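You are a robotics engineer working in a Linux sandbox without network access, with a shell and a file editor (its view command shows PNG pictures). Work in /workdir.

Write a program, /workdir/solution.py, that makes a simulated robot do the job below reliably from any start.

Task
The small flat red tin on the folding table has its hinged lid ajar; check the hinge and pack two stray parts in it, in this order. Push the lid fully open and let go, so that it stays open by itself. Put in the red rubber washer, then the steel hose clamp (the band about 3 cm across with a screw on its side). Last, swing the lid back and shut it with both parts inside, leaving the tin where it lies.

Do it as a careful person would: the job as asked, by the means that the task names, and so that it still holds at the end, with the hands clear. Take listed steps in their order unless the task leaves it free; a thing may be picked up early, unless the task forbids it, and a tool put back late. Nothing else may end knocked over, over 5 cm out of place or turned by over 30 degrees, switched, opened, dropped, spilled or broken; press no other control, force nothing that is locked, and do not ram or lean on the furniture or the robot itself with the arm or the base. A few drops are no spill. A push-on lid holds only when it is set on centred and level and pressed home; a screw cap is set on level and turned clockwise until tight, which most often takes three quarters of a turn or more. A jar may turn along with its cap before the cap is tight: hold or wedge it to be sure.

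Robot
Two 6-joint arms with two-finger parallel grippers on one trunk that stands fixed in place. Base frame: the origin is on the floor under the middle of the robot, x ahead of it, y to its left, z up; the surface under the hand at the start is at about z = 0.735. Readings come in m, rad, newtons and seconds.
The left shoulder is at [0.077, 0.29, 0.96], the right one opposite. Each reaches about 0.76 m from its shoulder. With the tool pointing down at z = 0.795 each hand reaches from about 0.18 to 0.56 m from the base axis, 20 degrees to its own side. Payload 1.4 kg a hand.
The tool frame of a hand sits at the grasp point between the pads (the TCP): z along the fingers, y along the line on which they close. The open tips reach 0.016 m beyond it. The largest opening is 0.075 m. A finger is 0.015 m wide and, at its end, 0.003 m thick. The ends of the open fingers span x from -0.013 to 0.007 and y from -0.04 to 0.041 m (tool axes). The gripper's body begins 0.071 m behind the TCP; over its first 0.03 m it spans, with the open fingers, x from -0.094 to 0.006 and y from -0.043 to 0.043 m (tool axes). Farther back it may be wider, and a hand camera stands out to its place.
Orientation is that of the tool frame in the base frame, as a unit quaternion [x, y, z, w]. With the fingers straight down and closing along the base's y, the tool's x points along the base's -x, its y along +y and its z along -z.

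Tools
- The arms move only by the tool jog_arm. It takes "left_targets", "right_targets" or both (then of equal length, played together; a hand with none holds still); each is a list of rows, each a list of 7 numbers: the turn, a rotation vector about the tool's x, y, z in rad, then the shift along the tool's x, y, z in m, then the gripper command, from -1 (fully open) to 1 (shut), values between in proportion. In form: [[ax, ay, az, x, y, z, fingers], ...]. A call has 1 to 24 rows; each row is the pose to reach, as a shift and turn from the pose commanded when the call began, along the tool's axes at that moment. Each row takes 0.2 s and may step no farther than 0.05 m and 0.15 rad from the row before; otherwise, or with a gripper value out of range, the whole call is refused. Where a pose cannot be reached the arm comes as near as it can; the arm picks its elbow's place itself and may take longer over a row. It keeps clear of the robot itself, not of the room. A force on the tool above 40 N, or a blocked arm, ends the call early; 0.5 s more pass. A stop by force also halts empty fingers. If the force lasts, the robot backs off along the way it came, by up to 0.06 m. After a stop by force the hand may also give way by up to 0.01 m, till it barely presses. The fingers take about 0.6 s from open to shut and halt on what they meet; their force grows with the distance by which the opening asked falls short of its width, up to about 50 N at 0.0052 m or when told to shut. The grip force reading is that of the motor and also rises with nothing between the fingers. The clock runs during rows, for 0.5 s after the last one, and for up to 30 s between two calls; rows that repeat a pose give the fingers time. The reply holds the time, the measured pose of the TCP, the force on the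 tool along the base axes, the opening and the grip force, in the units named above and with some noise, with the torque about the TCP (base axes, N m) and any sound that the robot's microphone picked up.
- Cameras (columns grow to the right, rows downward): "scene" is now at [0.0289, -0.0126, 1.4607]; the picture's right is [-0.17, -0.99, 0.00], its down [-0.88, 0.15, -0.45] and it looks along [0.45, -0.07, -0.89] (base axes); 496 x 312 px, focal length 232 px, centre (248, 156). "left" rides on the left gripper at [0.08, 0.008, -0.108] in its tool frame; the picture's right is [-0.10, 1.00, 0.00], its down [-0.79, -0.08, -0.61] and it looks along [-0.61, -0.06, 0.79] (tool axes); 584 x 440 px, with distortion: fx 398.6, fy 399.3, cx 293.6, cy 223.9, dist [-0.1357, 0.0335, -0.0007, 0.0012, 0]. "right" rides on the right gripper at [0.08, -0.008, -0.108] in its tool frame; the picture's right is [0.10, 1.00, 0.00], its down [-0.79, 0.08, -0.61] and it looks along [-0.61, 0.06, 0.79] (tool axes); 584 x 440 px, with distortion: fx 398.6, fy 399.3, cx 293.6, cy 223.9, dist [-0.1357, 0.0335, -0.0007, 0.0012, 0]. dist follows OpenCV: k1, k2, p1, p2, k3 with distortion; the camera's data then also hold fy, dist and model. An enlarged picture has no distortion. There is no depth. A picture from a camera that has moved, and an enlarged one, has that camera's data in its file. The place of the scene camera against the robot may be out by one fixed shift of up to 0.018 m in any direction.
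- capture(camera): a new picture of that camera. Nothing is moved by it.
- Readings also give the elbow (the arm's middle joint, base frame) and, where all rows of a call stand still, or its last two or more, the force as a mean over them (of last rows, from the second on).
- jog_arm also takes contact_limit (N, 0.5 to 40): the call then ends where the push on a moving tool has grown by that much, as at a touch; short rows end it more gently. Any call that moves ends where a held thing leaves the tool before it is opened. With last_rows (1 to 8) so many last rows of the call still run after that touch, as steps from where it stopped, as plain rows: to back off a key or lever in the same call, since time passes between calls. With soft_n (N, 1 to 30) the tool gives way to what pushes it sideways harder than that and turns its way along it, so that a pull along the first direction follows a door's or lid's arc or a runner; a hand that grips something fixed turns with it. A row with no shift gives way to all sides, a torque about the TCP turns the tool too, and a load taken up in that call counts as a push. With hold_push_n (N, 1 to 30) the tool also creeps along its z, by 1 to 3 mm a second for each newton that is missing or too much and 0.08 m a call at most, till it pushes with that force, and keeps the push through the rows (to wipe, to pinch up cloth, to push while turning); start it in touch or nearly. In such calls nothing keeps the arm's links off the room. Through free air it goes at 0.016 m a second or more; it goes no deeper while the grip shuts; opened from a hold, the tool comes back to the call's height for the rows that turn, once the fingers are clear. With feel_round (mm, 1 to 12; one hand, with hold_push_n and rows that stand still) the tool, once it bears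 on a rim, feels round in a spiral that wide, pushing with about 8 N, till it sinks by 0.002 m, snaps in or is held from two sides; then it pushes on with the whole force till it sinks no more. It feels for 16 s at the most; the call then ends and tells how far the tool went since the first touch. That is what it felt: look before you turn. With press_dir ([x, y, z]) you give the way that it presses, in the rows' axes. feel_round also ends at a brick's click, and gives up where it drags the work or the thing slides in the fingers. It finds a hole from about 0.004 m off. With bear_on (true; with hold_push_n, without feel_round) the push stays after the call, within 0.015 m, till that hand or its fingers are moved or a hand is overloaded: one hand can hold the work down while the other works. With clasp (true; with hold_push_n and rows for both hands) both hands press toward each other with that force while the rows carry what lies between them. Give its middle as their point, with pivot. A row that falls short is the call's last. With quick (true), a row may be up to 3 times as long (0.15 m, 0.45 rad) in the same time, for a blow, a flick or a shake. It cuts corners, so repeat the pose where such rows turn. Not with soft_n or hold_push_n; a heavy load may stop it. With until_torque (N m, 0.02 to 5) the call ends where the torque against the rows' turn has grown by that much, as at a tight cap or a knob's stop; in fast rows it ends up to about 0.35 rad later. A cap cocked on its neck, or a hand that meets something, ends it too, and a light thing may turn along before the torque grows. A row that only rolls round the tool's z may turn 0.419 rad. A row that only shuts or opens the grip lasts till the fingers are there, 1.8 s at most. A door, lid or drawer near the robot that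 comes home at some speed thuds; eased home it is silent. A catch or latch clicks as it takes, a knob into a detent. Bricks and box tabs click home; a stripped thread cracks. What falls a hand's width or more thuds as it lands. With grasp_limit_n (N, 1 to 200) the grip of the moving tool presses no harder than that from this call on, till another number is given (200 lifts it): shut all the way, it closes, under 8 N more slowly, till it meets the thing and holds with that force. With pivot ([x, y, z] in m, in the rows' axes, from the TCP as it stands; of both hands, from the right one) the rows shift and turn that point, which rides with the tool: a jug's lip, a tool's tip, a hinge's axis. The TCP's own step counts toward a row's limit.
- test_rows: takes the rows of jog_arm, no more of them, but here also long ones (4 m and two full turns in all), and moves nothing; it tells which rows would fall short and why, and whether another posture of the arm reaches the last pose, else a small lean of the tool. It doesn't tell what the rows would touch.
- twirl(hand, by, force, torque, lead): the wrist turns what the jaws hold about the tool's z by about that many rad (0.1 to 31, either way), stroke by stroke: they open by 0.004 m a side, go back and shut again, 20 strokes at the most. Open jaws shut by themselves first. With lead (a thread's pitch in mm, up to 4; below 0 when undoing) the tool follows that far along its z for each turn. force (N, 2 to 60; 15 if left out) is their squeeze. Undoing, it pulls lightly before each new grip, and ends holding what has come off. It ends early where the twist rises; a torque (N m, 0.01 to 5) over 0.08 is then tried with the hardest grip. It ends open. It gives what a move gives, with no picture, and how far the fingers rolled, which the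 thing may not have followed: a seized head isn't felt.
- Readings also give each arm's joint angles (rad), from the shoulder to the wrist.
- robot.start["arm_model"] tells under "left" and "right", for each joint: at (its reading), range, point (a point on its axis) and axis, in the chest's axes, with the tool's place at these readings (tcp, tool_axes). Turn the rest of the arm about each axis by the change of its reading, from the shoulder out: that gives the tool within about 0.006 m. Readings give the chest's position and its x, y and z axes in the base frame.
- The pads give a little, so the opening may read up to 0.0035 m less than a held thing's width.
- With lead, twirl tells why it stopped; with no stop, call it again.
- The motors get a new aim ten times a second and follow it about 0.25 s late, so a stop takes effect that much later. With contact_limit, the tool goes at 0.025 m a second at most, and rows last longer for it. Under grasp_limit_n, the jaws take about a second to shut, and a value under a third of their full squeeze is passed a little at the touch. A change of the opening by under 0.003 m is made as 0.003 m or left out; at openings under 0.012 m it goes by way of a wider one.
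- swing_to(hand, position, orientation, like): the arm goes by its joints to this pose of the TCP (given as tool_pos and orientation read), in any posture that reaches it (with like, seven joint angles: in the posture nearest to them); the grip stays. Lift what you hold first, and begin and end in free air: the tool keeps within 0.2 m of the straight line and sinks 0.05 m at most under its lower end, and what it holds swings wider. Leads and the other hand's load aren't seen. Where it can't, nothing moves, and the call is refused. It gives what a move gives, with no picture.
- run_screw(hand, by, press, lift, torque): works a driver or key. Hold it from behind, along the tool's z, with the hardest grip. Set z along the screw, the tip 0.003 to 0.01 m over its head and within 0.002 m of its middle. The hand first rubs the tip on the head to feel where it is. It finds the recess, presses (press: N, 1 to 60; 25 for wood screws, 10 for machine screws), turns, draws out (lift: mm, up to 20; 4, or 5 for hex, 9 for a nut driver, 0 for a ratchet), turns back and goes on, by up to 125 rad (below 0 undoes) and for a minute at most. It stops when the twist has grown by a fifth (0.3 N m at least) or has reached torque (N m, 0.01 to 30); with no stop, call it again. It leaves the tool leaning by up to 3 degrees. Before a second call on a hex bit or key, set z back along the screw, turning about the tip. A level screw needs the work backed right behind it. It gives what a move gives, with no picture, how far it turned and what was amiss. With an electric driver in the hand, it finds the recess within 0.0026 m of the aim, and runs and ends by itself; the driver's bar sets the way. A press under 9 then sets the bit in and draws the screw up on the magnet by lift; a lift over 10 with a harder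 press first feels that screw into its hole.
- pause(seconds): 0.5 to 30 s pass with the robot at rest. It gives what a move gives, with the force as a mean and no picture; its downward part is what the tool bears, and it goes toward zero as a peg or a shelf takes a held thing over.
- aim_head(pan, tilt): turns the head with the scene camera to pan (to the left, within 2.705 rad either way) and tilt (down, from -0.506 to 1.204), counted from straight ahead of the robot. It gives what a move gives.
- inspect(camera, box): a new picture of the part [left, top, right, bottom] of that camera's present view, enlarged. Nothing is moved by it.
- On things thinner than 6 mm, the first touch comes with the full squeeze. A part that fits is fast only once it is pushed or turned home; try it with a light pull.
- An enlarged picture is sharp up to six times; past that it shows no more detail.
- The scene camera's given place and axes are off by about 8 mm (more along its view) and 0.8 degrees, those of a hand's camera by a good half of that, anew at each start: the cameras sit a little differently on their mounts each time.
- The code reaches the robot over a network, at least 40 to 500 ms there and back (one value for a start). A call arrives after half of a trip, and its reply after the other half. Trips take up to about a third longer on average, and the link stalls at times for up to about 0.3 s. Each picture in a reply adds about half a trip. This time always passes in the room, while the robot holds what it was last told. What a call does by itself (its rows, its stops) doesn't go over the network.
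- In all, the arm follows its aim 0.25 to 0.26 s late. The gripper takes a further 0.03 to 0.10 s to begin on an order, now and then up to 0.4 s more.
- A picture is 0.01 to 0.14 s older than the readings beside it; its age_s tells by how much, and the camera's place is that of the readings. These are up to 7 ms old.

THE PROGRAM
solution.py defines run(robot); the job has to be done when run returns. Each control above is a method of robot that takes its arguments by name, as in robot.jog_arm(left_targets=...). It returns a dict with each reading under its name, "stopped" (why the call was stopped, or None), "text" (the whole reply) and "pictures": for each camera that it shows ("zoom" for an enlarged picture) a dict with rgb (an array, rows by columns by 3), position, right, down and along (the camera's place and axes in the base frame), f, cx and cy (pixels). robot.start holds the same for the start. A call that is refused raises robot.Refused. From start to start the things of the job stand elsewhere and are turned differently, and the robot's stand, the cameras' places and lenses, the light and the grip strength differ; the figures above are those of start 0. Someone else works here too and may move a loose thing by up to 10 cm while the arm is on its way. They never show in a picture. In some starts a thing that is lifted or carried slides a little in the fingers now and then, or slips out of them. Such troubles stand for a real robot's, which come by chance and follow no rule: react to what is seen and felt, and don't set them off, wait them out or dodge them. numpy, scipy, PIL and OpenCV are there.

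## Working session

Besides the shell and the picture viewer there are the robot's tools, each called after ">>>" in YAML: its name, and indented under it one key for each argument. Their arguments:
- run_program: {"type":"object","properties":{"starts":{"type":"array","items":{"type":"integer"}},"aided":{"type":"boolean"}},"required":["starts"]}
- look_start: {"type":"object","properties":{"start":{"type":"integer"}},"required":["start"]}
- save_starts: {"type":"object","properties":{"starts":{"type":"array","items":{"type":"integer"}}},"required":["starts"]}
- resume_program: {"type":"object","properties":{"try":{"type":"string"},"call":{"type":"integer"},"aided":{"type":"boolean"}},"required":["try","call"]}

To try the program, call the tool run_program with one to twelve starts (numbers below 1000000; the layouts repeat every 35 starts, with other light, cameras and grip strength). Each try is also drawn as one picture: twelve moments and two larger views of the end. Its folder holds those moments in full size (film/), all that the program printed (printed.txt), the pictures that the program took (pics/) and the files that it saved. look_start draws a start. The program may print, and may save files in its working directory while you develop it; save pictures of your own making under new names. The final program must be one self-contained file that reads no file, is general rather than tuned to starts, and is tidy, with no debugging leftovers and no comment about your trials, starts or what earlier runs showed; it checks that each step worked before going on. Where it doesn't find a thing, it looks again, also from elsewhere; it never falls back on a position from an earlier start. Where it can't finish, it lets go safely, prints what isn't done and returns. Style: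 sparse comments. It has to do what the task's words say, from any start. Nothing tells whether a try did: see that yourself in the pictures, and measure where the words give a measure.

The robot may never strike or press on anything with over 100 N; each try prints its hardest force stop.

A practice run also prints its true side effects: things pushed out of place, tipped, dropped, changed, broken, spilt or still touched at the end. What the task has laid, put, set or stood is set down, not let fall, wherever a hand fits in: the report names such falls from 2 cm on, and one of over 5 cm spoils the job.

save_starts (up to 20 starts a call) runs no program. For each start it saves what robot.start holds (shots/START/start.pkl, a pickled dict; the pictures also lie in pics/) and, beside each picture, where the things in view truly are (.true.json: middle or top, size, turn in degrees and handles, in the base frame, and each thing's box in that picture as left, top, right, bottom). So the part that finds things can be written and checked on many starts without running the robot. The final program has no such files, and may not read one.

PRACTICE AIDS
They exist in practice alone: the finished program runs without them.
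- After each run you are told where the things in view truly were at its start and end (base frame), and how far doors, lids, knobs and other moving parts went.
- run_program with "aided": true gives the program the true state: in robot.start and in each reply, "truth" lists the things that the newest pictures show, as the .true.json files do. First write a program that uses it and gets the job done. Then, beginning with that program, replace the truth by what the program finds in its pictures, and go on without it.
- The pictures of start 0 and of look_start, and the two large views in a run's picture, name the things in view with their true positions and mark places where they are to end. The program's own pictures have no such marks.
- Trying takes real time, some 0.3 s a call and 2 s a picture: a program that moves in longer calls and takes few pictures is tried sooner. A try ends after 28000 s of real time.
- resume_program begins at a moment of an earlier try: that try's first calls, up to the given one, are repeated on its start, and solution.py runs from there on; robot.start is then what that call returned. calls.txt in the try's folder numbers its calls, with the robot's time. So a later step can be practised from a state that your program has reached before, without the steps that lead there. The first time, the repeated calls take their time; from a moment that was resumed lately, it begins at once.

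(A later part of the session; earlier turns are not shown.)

```bash
cd /workdir; cat dev/src/06_job.py
```

```text
# ---------------------------------------------------------------- the job

class Job:
    OPEN_ENOUGH, HALF_SHUT, SHUT_ENOUGH = 126 * DEG, 55 * DEG, 2.5 * DEG
    PLAIN = 0.555
    NEAR_TILES = list(product([0.33, 0.52], [-0.1, 0.17]))
    FAR_TILES = [(0.33, 0.4), (0.52, 0.4), (0.7, 0.25), (0.7, -0.05), (0.42, -0.35)]

    def __init__(self, robot):
        self.robot, self.model, self.ground = robot, Model(robot.start), Ground()
        self.arms = {name: Arm(robot, self.model, name) for name in SIDES}
        self.arms["left"].other, self.arms["right"].other = self.arms["right"], self.arms["left"]
        self.parts = [Part("washer", red=True, bore=0.0028, radius=0.0105, reach=0.0105, height=0.006, jaws=0.039),
                      Part("hose clamp", red=False, bore=0.011, radius=0.012, reach=0.019, height=0.009, jaws=0.047)]
        self.head, self.random, self.failures = None, np.random.default_rng(0), 0
        self.calibrated = self.opened = self.shut = False

    # ------------------------------------------------------------ looking

    def picture(self, camera, box=None):
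        """A picture, with the places marked that the arms hide in it."""
        if box is None:
            view = View.of(camera, self.robot.capture(camera=camera)["pictures"][camera])
        else:
            view = View.of(camera, self.robot.inspect(camera=camera, box=box)["pictures"]["zoom"])
        seen, hidden = self.model.corrected(view), np.zeros(view.rgb.shape[:2], np.uint8)
        for arm in self.arms.values():
            faces = np.vstack([finger_points(arm.opening), finger_points(arm.opening, outside=False)])
            fingers = seen.project(placed(faces, *arm.pose))
            for finger in (fingers[0::2], fingers[1::2]) if seen.depth(arm.pose[0]) > 0.05 else ():
                cv2.fillConvexPoly(hidden, cv2.convexHull(np.int32(finger)), 1)
            for ball, radius in zip(self.model.balls(arm.name, arm.q)[5:], BALL_RADII[5:]):
                if arm.name != camera and seen.depth(ball) > radius:
                    size = seen.lens[0, 0] * radius / seen.depth(ball)
                    cv2.circle(hidden, tuple(map(int, seen.project(ball))), int(size), 1, -1)
        view.hidden = cv2.dilate(hidden, np.ones((15, 15), np.uint8)) > 0
        return view

    def close_up(self, view, spot, width):
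        """A new, enlarged picture of the part of a view that is about that wide at a spot."""
        seen = self.model.corrected(view)
        size = np.array(seen.rgb.shape[1::-1])
        half = size * np.clip(seen.lens[0, 0] * width / seen.depth(spot) / size[0], 0.1, 1) / 2
        middle = np.clip(seen.project(spot), half, size - half)
        return self.picture(view.camera, [int(v) for v in np.r_[middle - half, middle + half]])

    def tin_close_up(self, width=0.3):
        return self.close_up(self.head, self.model.tin.origin + 0.02 * UP, width)

    def viewpoint(self, arm, spot, distance, roll, lean, sway=0.0):
        """The reachable posture nearest to these angles from which the hand camera sees the spot beyond the fingers."""
        out = (spot - shoulder(arm.side)) * [1, 1, 0]
        angles = np.array(list(product(np.arange(-100, 101, 10), np.arange(-20, 51, 10), [sway / 2, sway])))
        leans = Rotation.from_euler("XYZ", angles[:, ::-1] * [1, -1, 1], True).as_matrix()
        R = turn(UP * np.arctan2(out[1], out[0])) @ leans @ DOWN
        q = arm.joints(spot - R @ (self.model.mounts[arm.name][0] + distance * np.array([-0.37, 0, 0.93])), R)
        lowest = (self.model.balls(arm.name, q)[..., 2] - BALL_RADII).min(-1) - TABLE
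        lacking = np.maximum(0.05 - joint_room(q), 0) + np.maximum(0.115 - lowest, 0)
        return q[np.argmin(norm((angles - [roll, lean, sway]) * [1, 2, 1]) + 1e4 * lacking)]

    def park(self):
        for arm in sorted(self.arms.values(), key=lambda arm: -arm.pose[0][2]):
            arm.travel(PARKED)

    def find_tin(self):
        lids = np.array([0, 25, 45, 65, 90, 110, 130]) * DEG
        for pan in (0.1, -0.35, 0.55):
            self.robot.aim_head(pan=pan, tilt=1.05)
            self.head = self.picture("scene")
            spot = np.array([0.42 * np.cos(pan - 0.1), 0.42 * np.sin(pan - 0.1), TABLE])
            if self.model.search_tin(self.close_up(self.head, spot, 0.7), lids):
                self.model.doubt_tin(0.005, 3 * DEG, 5 * DEG)
                if self.model.track_tin(self.tin_close_up()):
                    return
        raise Failed("the tin was not found")

    def check_tin(self):
        """Measure the tin and its lid anew, with the arms out of the way."""
        self.park()
        self.model.doubt_tin(0.005, 3 * DEG, 60 * DEG)
        if self.model.track_tin(self.tin_close_up()) < 0.8:
            self.find_tin()

    def confirm_tin(self, arm):
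        """Measure the tin from a hand that is about to touch it, and make sure that it still is where it was."""
        before, model = self.model.tin, self.model
        model.doubt_tin(0.003, 1 * DEG, 1 * DEG)
        if not model.track_tin(self.picture(arm.name)):
            view = self.tin_close_up(0.4)
            if not model.track_tin(view) and not arm.other.engaged:
                model = deepcopy(model)
                if model.search_tin(view, [before.lid]) < 0.75:
                    return
        if norm(model.tin.world(BODY_POINTS) - before.world(BODY_POINTS)).max() > 0.012:
            raise Failed("the tin has moved")

    def calibrate(self):
        self.model.forget()
        self.park()
        self.find_tin()
        for arm in self.arms.values():
            views, fits = [], 0
            for distance, *angles in [(0.34, 0, 10, 0), (0.29, 60, 10, 0), (0.29, -60, 10, 0), (0.29, 0, 0, 25),
                                      (0.29, 0, 30, -25), (0.3, 30, 20, 15), (0.3, -30, 20, -15)]:
                arm.travel(self.viewpoint(arm, self.model.tin.origin + 0.02 * UP, distance, *angles), 0.115)
                views.append(self.picture(arm.name))
                fits += self.model.track_tin(views[-1]) > 0
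                if fits == 5:
                    break
            self.model.learn_mount(views)
            before = self.model.tin
            self.check_tin()
            if fits < 3 or norm(self.model.tin.corners() - before.corners()).max() > 0.008:
                raise Failed(f"the {arm.name} hand's camera did not see the tin where the head sees it")
        self.calibrated = True

    def rounds_of_views(self):
        """Calibrated views of the table, each with its middle: first from the head, then from the hands, behind the tin."""
        for tiles in (self.NEAR_TILES + [self.model.tin.origin[:2]], self.FAR_TILES):
            middles = [np.r_[tile, TABLE] for tile in tiles]
            views = [self.model.corrected(self.close_up(self.head, middle, 0.37)) for middle in middles]
            for view in views:
                self.ground.add(view, self.model.tin)
            yield zip(views, middles)
        origin = self.model.tin.origin
        for arm, (ahead, roll) in product(self.arms.values(), [(0.07, 70), (0.07, -70), (-0.04, 0)]):
            middle = origin + [ahead, -0.04 * arm.side, 0]
            arm.travel(self.viewpoint(arm, middle, 0.29, roll, 0), 0.115)
            view = self.model.corrected(self.picture(arm.name))
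            arm.travel(PARKED)
            yield [(view, middle)]

    def behind_tin(self, place):
        """Whether the tin hides at least some of a part at this place from the head."""
        seen = self.model.corrected(self.head)
        hull = cv2.convexHull(np.float32(seen.project(self.model.tin.corners())))
        return cv2.pointPolygonTest(hull, tuple(seen.project(place)), True) > -0.018 * seen.lens[0, 0] / seen.depth(place)

    def merit(self, part, score, place):
        """A sighting's score, by how near it is to the part's last place and to the robot; 0 in clutter or under the lid."""
        tin = self.model.tin
        inside = beyond_wall(tin.local(place)) < 0
        hidden = not tin.open if inside else self.ground.at(self.ground.clutter, place) < 0.002
        moved = 0.05 if part.place is None else norm((place - part.place)[:2])
        expected = np.interp(moved, [0.011, 0.013, 0.12, 0.15], [0.12, 0, 0, -0.08])
        remote = np.interp(norm(place[:2]), [0.58, 0.68, 0.72], [0, 0.1, 1])
        return 0.0 if hidden else score - 0.13 * part.red + expected - remote

    def find_parts(self):
        """Map the table and find both parts, looking from more places till they are plain to see."""
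        tin, found = self.model.tin, [[(0.0, np.full(3, -1.0 - k), 0.0)] for k in range(len(self.parts))]
        for views in self.rounds_of_views():
            for (view, middle), (part, known) in product(views, zip(self.parts, found)):
                known += [(score, place, facing) for score, place, facing in sightings(view, part, middle, 0.19)
                          if view.camera == "scene" or self.behind_tin(place)]
            self.ground.classify()
            rated = [[(self.merit(part, score, place), place, facing) for score, place, facing in known]
                     for part, known in zip(self.parts, found)]
            best = max((pair for pair in product(*rated) if norm(pair[0][1] - pair[1][1]) > 0.016),
                       key=lambda pair: pair[0][0] + pair[1][0])
            if all(merit > self.PLAIN or part.packed and not tin.open for part, (merit, *_) in zip(self.parts, best)):
                break
        for part, (merit, place, facing) in zip(self.parts, best):
            if merit > (self.PLAIN if part.packed or tin.open else 0.42):
                part.packed = beyond_wall(tin.local(place)) < 0
                part.place, part.facing = place + TIN_FLOOR * UP * part.packed, facing
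            elif tin.open and not part.packed:
                # The one place left to look is under the open lid.
                part.place = tin.world(np.array([0, TIN_HALF[1] + 0.025, 0]))
            elif not part.packed:
                raise Failed(f"the {part.name} was not found")
        self.ground.classify(self.parts)

    def look_closely(self, arm, part):
        view = self.model.corrected(self.close_up(self.picture(arm.name), part.place, 0.11))
        for score, place, _ in sightings(view, part, part.place, 0.02):
            if score > 0.35 and norm(place - part.place) < 0.013:
                part.place = place
                return
        raise Failed(f"the {part.name} is not where it was")

    # ------------------------------------------------------------ the lid

    def hold_tin(self, arm, plan, hold):
        p, R, _ = plan.resting(hold)
        arm.line_up(p + 0.01 * UP, R, 0)
        self.confirm_tin(arm)
        p, R, _ = plan.resting(hold)
        arm.go_in(p + 0.01 * UP, R)
        arm.glide(p + 0.005 * UP, R, 0.003)
        arm.press(p, R, 4.5)
        if norm(arm.pose[0] - p) > 0.007:
            raise Failed("the hand did not come to rest on the tin")

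    def push_lid(self, arm, plan, push):
        arm.line_up(*plan.touching(push, plan.first, LEAD_IN)[:2], 0)
        self.confirm_tin(arm)
        arm.go_in(*plan.touching(push, plan.first, LEAD_IN)[:2])
        end = plan.last + 3 * DEG * plan.opening
        easing = np.linspace(1, 0, int(abs(end - plan.first) / (2.3 * DEG)) + 4) ** 1.6
        steps = [(plan.first, 0.008), (plan.first, 0.004), *((end + (plan.first - end) * share, 0) for share in easing)]
        p, R, _ = map(np.array, zip(*[plan.touching(push, *step) for step in steps]))
        held = arm.other.pose[0]
        for rows in np.split(arm.joints(p, R), [8, 14] if arm.other.engaged else []):
            arm.follow(rows, pressing=True)
            if norm(arm.other.pose[0] - held) > 0.006:
                raise Failed("the other hand lost its hold on the tin")
        if plan.last == 0:
            arm.press(p[-1], R[-1], 4.0)
        arm.glide(*plan.touching(push, end, 0.016)[:2], 0.006)
        arm.back_off()
        arm.travel(PARKED)

    def swing_lid(self, last):
        plan = LidPlan(self.model, self.ground, [part for part in self.parts if part.packed], last, self.random)
        cost, pusher, push, holder, hold = plan.best()
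        if cost > 13:
            raise Failed("there is no room for the hands at the lid")
        if holder:
            self.hold_tin(self.arms[holder], plan, hold)
        self.push_lid(self.arms[pusher], plan, push)
        if holder:
            self.arms[holder].back_off(lift=0.01)

    # ------------------------------------------------------------ the parts

    def check_grip(self, arm, part):
        if not 2 * part.radius - 0.006 < arm.opening < 2 * part.reach + 0.003:
            raise Failed(f"the {part.name} is not in the fingers")

    def carry(self, part, spots):
        """Take a part to the best of these (spot, cost) pairs and set it down there."""
        plan = CarryPlan(self.model, self.ground, part, [other for other in self.parts if other is not part])
        jitter = min(self.failures, 3) * self.random.uniform(size=plan.YAWS.shape)
        cost, name, R, (last, last_R), spot = plan.best(spots, jitter)
        if cost > 20:
            raise Failed(f"no hand can reach the {part.name}")
        arm, tin = self.arms[name], self.model.tin
        p = plan.grasping(part.place, R)
        arm.line_up(p, R, part.jaws)
        arm.glide(p - LOOK_FROM * R[:, 2], R)
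        self.look_closely(arm, part)
        self.confirm_tin(arm)
        p = plan.grasping(part.place, R)
        arm.go_in(p - 0.014 * R[:, 2], R)
        arm.press(p, R, 1.6)
        too_high = np.clip(arm.pose[0][2] - p[2], 0, 0.004) * UP
        way = plan.way(name, (p, R), (last, last_R))[1]
        try:
            arm.set_opening(0, grasp_limit_n=18)
            self.check_grip(arm, part)
            part.packed = False
            arm.follow(way)
            self.check_grip(arm, part)
            self.confirm_tin(arm)
            shift = self.model.tin.world(tin.local(spot)) - spot
            arm.go_in(last + shift + 0.012 * UP, last_R)
            arm.glide(last + shift + too_high + 0.004 * UP, last_R, 0.004)
            self.check_grip(arm, part)
        except (Failed, self.robot.Refused):
            self.put_back(arm, part, way, p + too_high, R)
            raise
        arm.set_opening(arm.opening + 0.012)
        part.place, part.packed = spot + shift, beyond_wall(tin.local(spot)) < 0
        arm.back_off()

    def put_back(self, arm, part, way, p, R):
        if arm.opening > 0.006 and norm(arm.pose[0] - p) > 0.008:
            arm.follow(arm.route(arm.q, way[norm(way - arm.q).argmin()::-1]))
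            arm.glide(p + 0.002 * UP, R, 0.004)
        if arm.opening > 0.006:
            arm.set_opening(max(part.jaws, arm.opening + 0.008))

    def pack(self, part):
        self.carry(part, [(self.model.tin.world(np.array([x, y, TIN_FLOOR])), 10 * abs(abs(x) - 0.024))
                          for x, y in product([-0.034, -0.024, -0.01, 0.01, 0.024, 0.034], [-0.008, 0.002])])

    def beside_lid(self, place):
        """How far a place lies outside the patch where the open lid would keep a hand from it."""
        x, y, _ = np.moveaxis(self.model.tin.local(place), -1, 0)
        return np.maximum(np.abs(x) - TIN_HALF[0] - 0.03, np.abs(y - TIN_HALF[1] - 0.036) - 0.036)

    def move_aside(self, part):
        """Take a part to a bare spot nearby that the open lid does not hang over."""
        tin = self.model.tin
        spots = tin.world(np.array(list(product(np.arange(-0.15, 0.16, 0.015), np.arange(-0.12, 0.19, 0.015), [0]))))
        free = np.min([self.ground.at(self.ground.bare, spots) + 0.005, self.ground.clearance(spots),
                       beyond_wall(tin.local(spots)) - 0.015, *(other.distance(spots) for other in self.parts if other is not part)], 0)
        cost = shortfall(free, 0.02, 0.045) + shortfall(self.beside_lid(spots), 0.01, 0.04) + 10 * norm(spots - part.place)
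        self.carry(part, [(spots[i], cost[i]) for i in cost.argsort()[:8]])

    # ------------------------------------------------------------ the order of work

    def step(self):
        """See how things stand, and do what is due next."""
        if not self.calibrated:
            self.calibrate()
        self.check_tin()
        tin = self.model.tin
        self.opened |= tin.lid > self.OPEN_ENOUGH
        if tin.open or not all(part.packed for part in self.parts):
            self.find_parts()
        washer, clamp = self.parts
        loose = [part for part in self.parts if not part.packed]
        covered = [part for part in loose if self.beside_lid(part.place) < 0]
        if not loose and tin.lid < self.SHUT_ENOUGH:
            self.shut = True
        elif not loose:
            self.swing_lid(self.HALF_SHUT if tin.lid > 70 * DEG else 0)
        elif covered and tin.open:
            self.swing_lid(self.HALF_SHUT)
        elif covered:
            self.move_aside(covered[0])
        elif tin.lid < self.OPEN_ENOUGH:
            self.swing_lid(FULLY_OPEN)
        elif clamp.packed:
            self.move_aside(clamp)
        else:
            self.pack(loose[0])

    def retreat(self):
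        for arm in sorted(self.arms.values(), key=lambda arm: -arm.pose[0][2]):
            with suppress(Failed, self.robot.Refused):
                if arm.engaged:
                    arm.back_off(lift=0.003)
                arm.travel(PARKED)

    def undone(self):
        steps = [("open the lid", self.opened), *((f"put in the {part.name}", part.packed) for part in self.parts),
                 ("shut the lid", self.shut)]
        return [step for step, done in steps if not done]


def run(robot):
    job = Job(robot)
    for _ in range(24):
        try:
            job.step()
        except (Failed, robot.Refused, ValueError, cv2.error) as reason:
            print(f"Backing off: {reason}")
            job.failures += 1
            job.retreat()
        if job.shut or job.failures == 10:
            break
    job.retreat()
    print("Not done: " + ", ".join(job.undone()) if job.undone() else "Done: both parts are in the tin and its lid is shut.")
```

```bash
cd /workdir; cat dev/src/01_geometry.py dev/src/02_model.py
```

```text
"""Open the small red tin, pack the washer and the hose clamp in it, and shut it.

The tin is lighter than its hinge is stiff, so one hand holds it down while the other pushes the lid.
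The tin's known outline also serves to calibrate the arms and the cameras.
"""
from contextlib import suppress
from copy import deepcopy
from dataclasses import dataclass, replace
from itertools import permutations, product

import cv2
import numpy as np
from scipy.ndimage import distance_transform_edt, map_coordinates
from scipy.optimize import least_squares
from scipy.spatial.distance import cdist
from scipy.spatial.transform import Rotation

TABLE = 0.735
UP = np.array([0.0, 0.0, 1.0])
DOWN = np.diag([-1.0, 1.0, -1.0])
DEG = np.pi / 180
SIDES = {"left": -1, "right": 1}


class Failed(Exception):
    pass


def turn(vector):
    return Rotation.from_rotvec(np.reshape(vector, (-1, 3))).as_matrix().reshape(*np.shape(vector), 3)


def turn_of(matrix):
    return Rotation.from_matrix(matrix).as_rotvec()


def dot(a, b):
    return (a * b).sum(-1)


def norm(a):
    return np.linalg.norm(a, axis=-1)


def placed(points, p, R):
    return points @ np.swapaxes(R, -1, -2) + np.asarray(p)[..., None, :]


# ---------------------------------------------------------------- arm and hand geometry

WRIST = np.array([-0.044, 0.0, -0.1663])
UPPER_ARM, FOREARM, CRANK, NECK = 0.264, 0.2523, 0.2402, 0.074
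JOINT_LOW = np.array([-1.0, -1.45, 0.50, -1.48, 0.10, -2.0])
JOINT_HIGH = np.array([1.6, 1.95, 2.90, 1.48, 3.04, 2.0])
PARKED = np.array([-0.15, 0.0, 1.65, 1.4, 1.57, 0.0])
DECK_EDGE = np.array([0.14, 0.893])
TIP, WIDEST = 0.0157, 0.075
# x, y, depth behind the fingertips, radius
HAND_BALLS = np.array(
    [[-0.002, 0, 0.008, 0.009], [-0.002, 0, 0.026, 0.011], [-0.017, 0, 0.028, 0.011], [-0.008, 0, 0.052, 0.021],
     [-0.035, 0, 0.055, 0.021], *[[x, y, 0.088, 0.026] for x in (-0.012, -0.044, -0.076) for y in (-0.021, 0.021)],
     [-0.044, 0, 0.12, 0.034], [-0.044, 0, 0.15, 0.034], [-0.044, 0, 0.182, 0.036], [0.005, 0, 0.162, 0.016],
     [0.045, 0, 0.15, 0.016], [0.088, 0, 0.134, 0.025]]) * [1, 1, -1, 1] + [0, 0, TIP, 0]
BALL_RADII = np.r_[HAND_BALLS[:, 3], 0.052, 0.052, 0.042, 0.042, 0.05, 0.052, 0.058]


def shoulder(side):
    return np.array([0.06, -0.3 * side, 0.96])


def joints_for(side, p, R):
    w = p + R @ WRIST - shoulder(side)
    azimuth = np.arctan2(w[..., 1], w[..., 0])
    out = np.stack([np.cos(azimuth), np.sin(azimuth), 0 * azimuth], -1)
    z = R[..., 2]
    pitch = np.arctan2(dot(z, out), z[..., 2]) % (2 * np.pi)
    sway = np.arcsin(np.clip(dot(z, np.cross(UP, out)), -1, 1))
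    a, b = norm(w[..., :2]) - 0.02 - NECK * np.sin(pitch), w[..., 2] - NECK * np.cos(pitch)
    bend = np.arccos(np.clip((a * a + b * b - UPPER_ARM**2 - FOREARM**2) / (2 * UPPER_ARM * FOREARM), -1, 1))
    lift = np.arctan2(a, b) - np.arctan2(FOREARM * np.sin(bend), UPPER_ARM + FOREARM * np.cos(bend))
    unrolled = np.cos(pitch)[..., None] * out - np.sin(pitch)[..., None] * UP
    roll = np.arctan2(-dot(unrolled, R[..., 1]), dot(unrolled, R[..., 0]))
    return np.stack([side * azimuth, lift, bend + CRANK, pitch - lift - bend - CRANK,
                     np.pi / 2 - side * sway, side * roll], -1)


def links(side, q):
    """The tool's place and axes, and points along the arm from the wrist motor to the elbow."""
    azimuth = side * q[..., 0]
    out = np.stack([np.cos(azimuth), np.sin(azimuth), 0 * azimuth], -1)

    def along(angle):
        return np.sin(angle)[..., None] * out + np.cos(angle)[..., None] * UP

    pitch = q[..., 1] + q[..., 2] + q[..., 3]
    elbow = shoulder(side) + 0.02 * out + UPPER_ARM * along(q[..., 1])
    knuckle = elbow + FOREARM * along(q[..., 1] + q[..., 2] - CRANK)
    wrist = knuckle + NECK * along(pitch)
    sway, roll = side * (np.pi / 2 - q[..., 4, None]), side * q[..., 5, None]
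    z = np.cos(sway) * along(pitch) + np.sin(sway) * np.cross(UP, out)
    unrolled = along(pitch + np.pi / 2)
    x = np.cos(roll) * unrolled + np.sin(roll) * np.cross(z, unrolled)
    R = np.stack([x, np.cross(z, x), z], -1)
    corner = elbow + FOREARM * np.sin(CRANK) * along(q[..., 1] + q[..., 2] - np.pi / 2)
    chain = [wrist - 0.04 * unrolled, *np.linspace(knuckle, corner, 5), elbow]
    return wrist - R @ WRIST, R, np.stack(chain, -2)


def arm_balls(p, R, chain):
    return np.concatenate([placed(HAND_BALLS[:, :3], p, R), chain], -2)


def ball_gaps(some, others):
    flat, shape = others.reshape(-1, 3), others.shape[:-1]
    return np.array([((cdist(balls, flat) - BALL_RADII[:, None]).min(0).reshape(shape) - BALL_RADII).min((-2, -1)) for balls in some])


def joint_room(q):
    return np.minimum(q - JOINT_LOW, JOINT_HIGH - q).min(-1)


def finger_thickness(depth):
    return np.interp(depth, [0, 0.028, 0.068], [0.0028, 0.0077, 0.026])


def finger_heel(depth):
    return np.interp(depth, [0, 0.052, 0.066], [-0.0042, -0.05, -0.092])


def finger_edges(length, step):
    """Points along the four long edges of the shut fingers, counted from their tips."""
    return np.array([[x, s * finger_thickness(depth), -depth] for depth in np.arange(0, length, step)
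                     for x in (0.0065, finger_heel(depth)) for s in (-1, 1)])


def finger_points(opening, outside=True):
    """Points on the two fingers' outer or inner faces, by turns."""
    points = []
    for depth in np.r_[0:0.03:0.003, 0.03:0.08:0.008]:
        for x in np.linspace(0.0065, finger_heel(depth), 3 + int(depth / 0.012)):
            y = opening / 2 + outside * finger_thickness(depth)
            points += [[x, -y, TIP - depth], [x, y, TIP - depth]]
    return np.array(points)


def hand_shape(opening):
    """Points on and between the fingers and on their rails, then balls for the motor and the camera, and all their radii."""
    rails = product(np.linspace(-0.094, 0.006, 7), np.linspace(-0.044, 0.044, 5), [TIP - 0.087, TIP - 0.105])
    fingers = [finger_points(opening) * [1, share, 1] for share in ([1, 0.6, 0.2] if opening else [1])]
    points = np.vstack([*fingers, list(rails)])
    return np.vstack([points, HAND_BALLS[11:, :3]]), np.r_[np.zeros(len(points)), HAND_BALLS[11:, 3]]


def leaning(settings):
    """Tool axes from rows that begin with the lean about x and y and the turn about the vertical."""
    return turn(settings[..., :3] * [1, 1, 0]) @ turn(settings[..., :3] * UP) @ DOWN


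# ---------------------------------------------------------------- the tin
# Its frame: origin under its middle, x along the hinge, y toward the hinge.

TIN_HALF, TIN_HEIGHT, TIN_FLOOR, TIN_CORNER = np.array([0.060, 0.036]), 0.018, 0.004, 0.008
HINGE, LID_LENGTH, LID_INSIDE, LID_OUTSIDE = np.array([0.0, 0.037, 0.019]), 0.074, -0.005, 0.003
FULLY_OPEN = 130 * DEG
BACK_OFF, LOOK_FROM, LEAD_IN = 0.06, 0.04, 0.012


def rounded_ring(half, inset, z):
    angle = (np.arange(4)[:, None] * np.pi / 2 + np.linspace(0, np.pi / 2, 5)).ravel()
    corner = np.repeat([[1, 1], [-1, 1], [-1, -1], [1, -1]], 5, 0) * (half - TIN_CORNER)
    return np.c_[corner + (TIN_CORNER - inset) * np.c_[np.cos(angle), np.sin(angle)], np.full(20, z)]


BODY_POINTS = np.vstack([rounded_ring(TIN_HALF, i, z) for i, z in [(0.0018, 0), (0, 0.0018), (0, TIN_HEIGHT)]])
LID_POINTS = np.vstack([rounded_ring(TIN_HALF + 0.0008, i, z)
                        for i, z in [(0, 0.0142), (0, 0.0197), (0.0007, 0.0213), (0.0023, 0.022)]])


def lid_axes(angle):
    """Rows: along the hinge, from the hinge to the free edge, out of the lid's top."""
    c, s = np.cos(angle), np.sin(angle)
    return np.array([[1, 0, 0], [0, -c, s], [0, s, c]])


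def box_distance(*beyond):
    """The distance from a box, negative inside it, given how far a point lies beyond it along each axis."""
    return np.sqrt((np.maximum(beyond, 0) ** 2).sum(0)) + np.minimum(np.max(beyond, 0), 0)


def beyond_wall(points):
    return box_distance(*(np.abs(points[..., k]) - TIN_HALF[k] + TIN_CORNER for k in range(2))) - TIN_CORNER


def wall_distance(points):
    return np.hypot(beyond_wall(points), np.maximum(points[..., 2] - TIN_HEIGHT, 0))


def lid_distance(points, first, last):
    """Distance to the space that the lid sweeps between two angles."""
    x, y, z = np.moveaxis(points - HINGE, -1, 0)
    radius, angle = np.hypot(y, z), (np.arctan2(z, -y) + np.pi / 2) % (2 * np.pi) - np.pi / 2
    off = angle - np.clip(angle, min(first, last), max(first, last))
    r, n = radius * np.cos(off), radius * np.sin(off)
    return box_distance(np.abs(x) - TIN_HALF[0] - 0.001, np.maximum(r - LID_LENGTH, -r), np.maximum(n - LID_OUTSIDE, LID_INSIDE - n))


@dataclass
class Tin:
    x: float
    y: float
    yaw: float
    lid: float

    @property
    def origin(self):
        return np.array([self.x, self.y, TABLE])

    @property
    def axes(self):
        return turn(UP * self.yaw)

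    @property
    def open(self):
        return self.lid > 100 * DEG

    def world(self, points):
        return points @ self.axes.T + self.origin

    def local(self, points):
        return (points - self.origin) @ self.axes

    def corners(self):
        return self.world(np.vstack([BODY_POINTS, (LID_POINTS - HINGE) @ turn([-self.lid, 0, 0]).T + HINGE]))


@dataclass
class Part:
    """A ring that lies flat. Its place is under its middle; facing is the direction of what sticks out of it."""
    name: str
    red: bool
    bore: float
    radius: float
    reach: float
    height: float
    jaws: float
    place: np.ndarray = None
    facing: float = 0.0
    packed: bool = False

    def distance(self, points):
        x, y, z = np.moveaxis(points - self.place, -1, 0)
        return np.hypot(np.maximum(np.hypot(x, y) - self.reach, 0), np.maximum(z - self.height, 0))
# ---------------------------------------------------------------- pictures and calibration

@dataclass
class View:
    camera: str
    rgb: np.ndarray
    position: np.ndarray
    axes: np.ndarray
    lens: np.ndarray
    dist: np.ndarray
    hidden: np.ndarray = None

    @staticmethod
    def of(camera, picture):
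        axes = Rotation.from_matrix(np.c_[picture["right"], picture["down"], picture["along"]]).as_matrix()
        lens = np.array([[picture["f"], 0, picture["cx"]], [0, picture.get("fy", picture["f"]), picture["cy"]], [0, 0, 1]])
        return View(camera, np.asarray(picture["rgb"]), np.array(picture["position"], float), axes, lens,
                    np.array(picture.get("dist", np.zeros(5)), float))

    def depth(self, points):
        return (points - self.position) @ self.axes[:, 2]

    def project(self, points):
        seen = (points - self.position) @ self.axes
        x, y = np.moveaxis(np.clip(seen[..., :2] / np.maximum(seen[..., 2:], 1e-3), -1.6, 1.6), -1, 0)
        k1, k2, p1, p2, k3 = self.dist
        r = x * x + y * y
        gain = 1 + r * (k1 + r * (k2 + r * k3))
        bent = np.stack([x * gain + 2 * p1 * x * y + p2 * (r + 2 * x * x),
                         y * gain + 2 * p2 * x * y + p1 * (r + 2 * y * y)], -1)
        return bent * np.diag(self.lens)[:2] + self.lens[:2, 2]

    def on_plane(self, pixel, z):
        flat = cv2.undistortPoints(np.array([[pixel]], float), self.lens, self.dist).ravel()
        ray = self.axes @ np.r_[flat, 1]
        return self.position + ray * (z - self.position[2]) / min(ray[2], -0.05)

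    def shows(self, pixels):
        return sample(~self.hidden * 1.0, pixels) > 0.99


def sample(image, pixels):
    return map_coordinates(image, [pixels[..., 1], pixels[..., 0]], order=1)


def balanced(rgb, blur):
    image = cv2.GaussianBlur(rgb.astype(np.float32), (0, 0), blur)
    some = image[::4, ::4].reshape(-1, 3)
    grey = some[(some.max(1) < 245) & (some.min(1) > 60) & (some.max(1) < 1.35 * some.min(1))]
    return image / np.median(grey / grey.mean(1)[:, None], 0) if len(grey) > 50 else image


def redness(image):
    """Each pixel's red chroma, and from 0 to 1 whether it is red paint rather than a red glow in a shadow."""
    chroma = image[..., 0] - 2 * image[..., 1] + image[..., 2]
    share = chroma / (image[..., 0] + image[..., 1] + 12)
    return chroma, np.clip(np.minimum(10 * share - 0.5, np.maximum(10 * share - 2.4, chroma / 10 - 0.9)), 0, 1)


def fingertip_offset(view):
    """The shift of a hand camera (given in tool axes) that puts the open fingers where its picture shows them."""
    strokes = []
    for s in (-1, 1):
        y, edge = s * WIDEST / 2, [s * (WIDEST / 2 + finger_thickness(d)) for d in (0.002, 0.024)]
        strokes += [([0.0065, edge[0], TIP - 0.002], [0.0065, edge[1], TIP - 0.024], 14, [0, s, 0]),
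                    ([0.0065, y + s * 0.0006, TIP], [0.0065, y + s * 0.0022, TIP], 3, UP),
                    ([0.0045, y, TIP], [-0.0032, y, TIP], 6, UP),
                    ([-0.0051, y, TIP - 0.001], [-0.0183, y, TIP - 0.016], 12, [-1, 0, 0])]
    points = np.vstack([np.linspace(a, b, n) for a, b, n, _ in strokes])
    pixels = view.project(points)
    tangent = view.project(points + np.vstack([[np.subtract(b, a) / 20] * n for a, b, n, _ in strokes])) - pixels
    outward = view.project(points + np.vstack([[out] * n for *_, n, out in strokes]) * 0.001) - pixels
    normal = tangent[:, ::-1] * [1, -1] / norm(tangent)[:, None]
    normal *= np.sign(dot(outward, normal))[:, None]
    grey = cv2.GaussianBlur(view.rgb.astype(np.float32).mean(2), (0, 0), 0.7)
    tried = pixels + np.mgrid[-34:35, -34:35].reshape(2, -1).T[:, None]
    step = np.clip(np.log((sample(grey, tried + 2 * normal) + 15) / (sample(grey, tried - 2 * normal) + 15)), -0.3, 0.6)
    near = np.vstack([tried[step[:, half].sum(1).argmax(), half] for half in np.split(np.arange(len(points)), 2)])
    across = near[:, None] + normal[:, None] * np.linspace(-3, 3, 25)[:, None]
    slope = sample(grey, across + 0.6 * normal[:, None]) - sample(grey, across - 0.6 * normal[:, None])
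    found, good = across[np.arange(len(points)), slope.argmax(1)], slope.max(1) > 8
    fit = least_squares(lambda shift: good * dot(view.project(points - shift) - found, normal), np.zeros(3),
                        loss="cauchy", f_scale=0.7, x_scale=0.001)
    return fit.x if (good & (np.abs(fit.fun) < 1)).mean() > 0.8 else None


def outline(view, tin):
    """Points on the tin's silhouette, as weights of its corners, and their outward normals in the picture."""
    corners = view.project(tin.corners()).astype(np.float32)
    split = len(BODY_POINTS)
    hulls = [cv2.convexHull(corners[a:b], returnPoints=False)[:, 0] + a for a, b in [(0, split), (split, None)]]
    weights, normals = [], []
    for hull, other in (hulls, hulls[::-1]):
        ahead = np.roll(hull, -1)
        side = corners[ahead] - corners[hull]
        run = np.r_[0, np.cumsum(norm(side))]
        at = np.arange(0, run[-1], max(run[-1] / 110, 3))
        k = np.searchsorted(run, at, side="right") - 1
        share = ((at - run[k]) / norm(side[k]))[:, None]
        weight = np.eye(len(corners))[hull[k]] * (1 - share) + np.eye(len(corners))[ahead[k]] * share
        normal = side[k, ::-1] * [1, -1] / norm(side[k])[:, None]
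        free = [all(cv2.pointPolygonTest(corners[other], tuple(map(float, p + out * n)), True) < most
                    for out, most in [(0, 0.0), (3, -2.0)]) for p, n in zip(weight @ corners, normal)]
        weights.append(weight[free])
        normals.append(normal[free])
    return np.vstack(weights), np.vstack(normals)


def red_edges(red, pixels, normals, reach):
    """Where red paint ends along each normal, and a weight: low where red bleeds into a dark shadow, 0 for no edge."""
    offsets = np.arange(-reach - 3, reach + 6.1, 0.5)
    across = pixels[:, None] + normals[:, None] * offsets[:, None]
    chroma, paint = sample(red[0], across), sample(red[1], across)
    slope = chroma[:, 5:-13] - chroma[:, 7:-11]
    weight = (slope > 2.5) * (paint[:, 1:-17] > 0.6) * np.where(paint[:, 12:-6] < 0.4, 1, 0.3 * (paint[:, 18:] < 0.4))
    weight[:, 1:-1] *= (slope[:, 1:-1] >= slope[:, :-2]) & (slope[:, 1:-1] >= slope[:, 2:])
    i, j = np.arange(len(pixels)), (slope * weight**2)[:, 1:-1].argmax(1) + 1
    a, b, c = slope[i, j - 1], slope[i, j], slope[i, j + 1]
    between = (weight[i, j] > 0) * 0.25 * (a - c) / (a - 2 * b + c - 1e-6)
    return pixels + normals * (offsets[j + 6] + between)[:, None], weight[i, j]


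def red_patches(view, red):
    """A third-size picture: 1 where red, 0 where not, in between where an arm hides the table."""
    patches = np.where(view.hidden, 0.4, red[1]).astype(np.float32)
    return cv2.resize(patches, None, fx=1 / 3, fy=1 / 3, interpolation=cv2.INTER_AREA)


def match_silhouette(view, patches, tin, reach):
    """How well the tin's silhouette covers red and is edged by other colours, and at what shift in pixels."""
    corners = (view.project(tin.corners()) - 1) / 3
    low = corners.min(0).astype(int) - 5
    size = corners.max(0).astype(int) + 6 - low
    shape = np.zeros(size[::-1], np.float32)
    for part in np.split(np.int32((corners - low) * 16), [len(BODY_POINTS)]):
        cv2.fillConvexPoly(shape, cv2.convexHull(part), 1, shift=4)
    border = cv2.dilate(shape, np.ones((9, 9))) - shape
    reach = int(reach / 3)
    window = cv2.warpAffine(patches, np.c_[np.eye(2), reach - low], tuple(map(int, size + 2 * reach)), borderValue=0.4)
    score = cv2.matchTemplate(window, shape / shape.sum() - border / border.sum(), cv2.TM_CCORR)
    _, best, _, at = cv2.minMaxLoc(score)
    return best, (np.array(at) - reach) * 3.0


class Model:
    """A Kalman filter over the errors of both arms and the head camera, and the tin's pose."""
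    # An arm: joint offsets, shift and turn of its shoulder, turn and shift of its camera.
    ARM_SPREAD = np.r_[np.array([0.3, 0.3, 0.6, 3.6, 3.0, 2.4]) * DEG, np.repeat([0.01, 0.7 * DEG, 0.4 * DEG, 0.004], 3)]
    SLOTS = {"left": np.arange(18), "right": np.arange(18, 36), "scene": np.arange(36, 42), "tin": np.arange(42, 46)}

    def __init__(self, start):
        self.forget()
        self.mounts = {}
        for name in SIDES:
            view, (p, R) = View.of(name, start["pictures"][name]), read_pose(start, name)
            self.mounts[name] = R.T @ (view.position - p), R.T @ view.axes

    def forget(self):
        self.state = np.zeros(46)
        self.spread = np.diag(np.r_[self.ARM_SPREAD, self.ARM_SPREAD, [0.016] * 3, [0.8 * DEG] * 3, [1.0] * 4] ** 2)

    @property
    def tin(self):
        return Tin(*self.state[self.SLOTS["tin"]])

    def doubt_tin(self, shift, yaw, lid):
        self.spread[self.SLOTS["tin"], self.SLOTS["tin"]] += np.array([shift, shift, yaw, lid]) ** 2

    def true_links(self, name, q, state=None):
        errors, base = (self.state if state is None else state)[self.SLOTS[name]], shoulder(SIDES[name])
        p, R, chain = links(SIDES[name], q + errors[:6])
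        tilt, shift = turn(errors[9:12]), base + errors[6:9]
        return (p - base) @ tilt.T + shift, tilt @ R, (chain - base) @ tilt.T + shift

    def joints(self, name, p, R):
        errors, base = self.state[self.SLOTS[name]], shoulder(SIDES[name])
        tilt = turn(errors[9:12])
        return joints_for(SIDES[name], (p - base - errors[6:9]) @ tilt + base, tilt.T @ R) - errors[:6]

    def balls(self, name, q):
        return arm_balls(*self.true_links(name, q))

    def arm_gaps(self, name, postures, other, runs):
        """The least gap between each posture of one arm and each run of the other: truly, or as read, which the robot goes by."""
        as_read = ball_gaps(arm_balls(*links(SIDES[name], postures)), arm_balls(*links(SIDES[other], runs)))
        return np.minimum(as_read, ball_gaps(self.balls(name, postures), self.balls(other, runs)))

    def corrected(self, view, state=None):
        errors = (self.state if state is None else state)[self.SLOTS[view.camera]]
        if view.camera == "scene":
            return replace(view, position=view.position + errors[:3], axes=view.axes @ turn(errors[3:]))
        place, axes = self.mounts[view.camera]
        R = view.axes @ axes.T
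        p, R, _ = self.true_links(view.camera, joints_for(SIDES[view.camera], view.position - R @ place, R), state)
        twist = turn(errors[12:15])
        return replace(view, position=p + R @ (TIP * UP + twist @ (place + errors[15:] - TIP * UP)), axes=R @ twist @ axes)

    def learn_mount(self, views):
        name = views[0].camera
        place, axes = self.mounts[name]
        offset = fingertip_offset(replace(views[0], position=place, axes=axes, rgb=np.max([v.rgb for v in views], 0)))
        if offset is not None:
            slots = self.SLOTS[name][15:]
            gain = self.spread[:, slots] @ np.linalg.inv(self.spread[np.ix_(slots, slots)] + np.eye(3) * 0.0007**2)
            self.state = self.state + gain @ (offset - self.state[slots])
            self.spread = self.spread - gain @ self.spread[slots]
        return offset is not None

    def fit(self, view, red, guess, shift):
        """Fit the tin's outline, starting from a guess shifted in the picture: share matched, state, spread."""
        slack = np.repeat([0.003 * norm(self.corrected(view).position - guess.origin), 0.15 * DEG], 3)
        prior = np.r_[self.state, np.zeros(6)]
        prior[self.SLOTS["tin"][2]] += 2 * np.pi * round((guess.yaw - self.tin.yaw) / (2 * np.pi))
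        stiffness = np.diag(np.r_[np.zeros(46), slack**-2])
        stiffness[:46, :46] = np.linalg.inv(self.spread)
        x = prior.copy()
        x[self.SLOTS["tin"]] = guess.x, guess.y, guess.yaw, guess.lid
        free = np.r_[self.SLOTS[view.camera], self.SLOTS["tin"], 46:52]

        def setting(x):
            seen = self.corrected(view, x)
            seen = replace(seen, position=seen.position + x[46:49], axes=seen.axes @ turn(x[49:]))
            return seen, Tin(*x[self.SLOTS["tin"]])

        def pixels_at(x):
            seen, tin = setting(x)
            return seen.project(weights @ tin.corners())

        for reach in (0, 14, 10, 7, 5, 3, 3):
            weights, normals = outline(*setting(x))
            pixels = pixels_at(x)
            found, good = red_edges(red, pixels, normals, reach) if reach else (pixels + shift, 1)
            shown = view.shows(found + 3 * normals) & view.shows(found - 3 * normals)
            if shown.sum() < 40:
                return 0.0, None, None
            slopes = np.zeros((len(pixels), 52))
            slopes[:, free] = np.array([dot(pixels_at(x + step) - pixels, normals) for step in np.eye(52)[free] * 1e-5]).T / 1e-5
            miss, step = dot(found - pixels, normals), np.zeros(52)
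            for scale in (2.0, 1.0, 0.5, 0.25):
                left = miss - slopes @ step
                trust = good * shown / (1 + (left / max(scale * reach, 0.7)) ** 2) if reach else shown / 50
                information = stiffness + slopes.T @ (slopes * trust[:, None])
                step = np.linalg.solve(information, slopes.T @ (trust * miss) - stiffness @ (x - prior))
            x = x + step
        matched = ((good > 0) & (good * (miss - slopes @ step) ** 2 < 1.5))[shown].mean()
        plausible = (x - prior) @ stiffness @ (x - prior) < 45
        return matched * plausible, x[:46], np.linalg.inv(information)[:46, :46]

    def accept(self, view, red, guesses):
        """Take the best fit, if it is good enough, and give the share that it matched. A shut tin looks alike both ways round."""
        fits = [(*self.fit(view, red, guess, shift), np.cos(guess.yaw - self.tin.yaw)) for guess, shift in guesses]
        matched, state, spread, _ = max(fits, key=lambda fit: fit[0] + 0.02 * fit[3], default=(0.0,) * 4)
        if matched < 0.6:
            return 0.0
        self.state, self.spread = np.r_[state[:-1], np.clip(state[-1], 0, FULLY_OPEN)], spread
        return matched

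    def track_tin(self, view):
        """Update from a picture of the tin near where it is believed to be."""
        seen, red, tin = self.corrected(view), redness(balanced(view.rgb, 0.8)), self.tin
        patches, doubt = red_patches(view, red), 2 * np.sqrt(self.spread[-1, -1])
        lids = [tin.lid] + [lid for lid in np.arange(0, 131, 10) * DEG if abs(lid - tin.lid) < doubt]
        matches = [(*match_silhouette(seen, patches, replace(tin, lid=lid), 110), lid) for lid in lids]
        matches.sort(key=lambda match: -match[0])
        return self.accept(view, red, [(replace(tin, lid=lid), shift) for _, shift, lid in matches[:2]])

    def search_tin(self, view, lids):
        """Try every red patch of the right size as the tin, turned any way."""
        seen, red = self.corrected(view), redness(balanced(view.rgb, 0.8))
        patches = red_patches(view, red)
        thick = cv2.morphologyEx(np.uint8(patches > 0.6), cv2.MORPH_OPEN, np.ones((3, 3), np.uint8))
        _, _, boxes, middles = cv2.connectedComponentsWithStats(thick)
        matches = []
        for box, middle in zip(boxes[1:], middles[1:] * 3 + 1):
            spot = seen.on_plane(middle, TABLE + 0.025)
            scale = seen.lens[0, 0] / seen.depth(spot)
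            if box[4] * 9 / scale**2 < 0.002 or norm(spot[:2]) > 0.7:
                continue
            for yaw, lid in product(np.arange(0, 360, 10) * DEG, lids):
                score, shift = match_silhouette(seen, patches, Tin(*spot[:2], yaw, lid), 0.08 * scale)
                matches.append((score, Tin(*seen.on_plane(middle + shift, spot[2])[:2], yaw, lid)))
        guesses = []
        for _, tin in sorted(matches, key=lambda match: -match[0]):
            if len(guesses) < 6 and all(norm(tin.corners() - other.corners()).max() > 0.035 for other, _ in guesses):
                guesses.append((tin, np.zeros(2)))
        before = self.spread.copy()
        self.doubt_tin(1.0, 4.0, 1.0)
        matched = self.accept(view, red, guesses)
        if not matched:
            self.spread = before
        return matched
```

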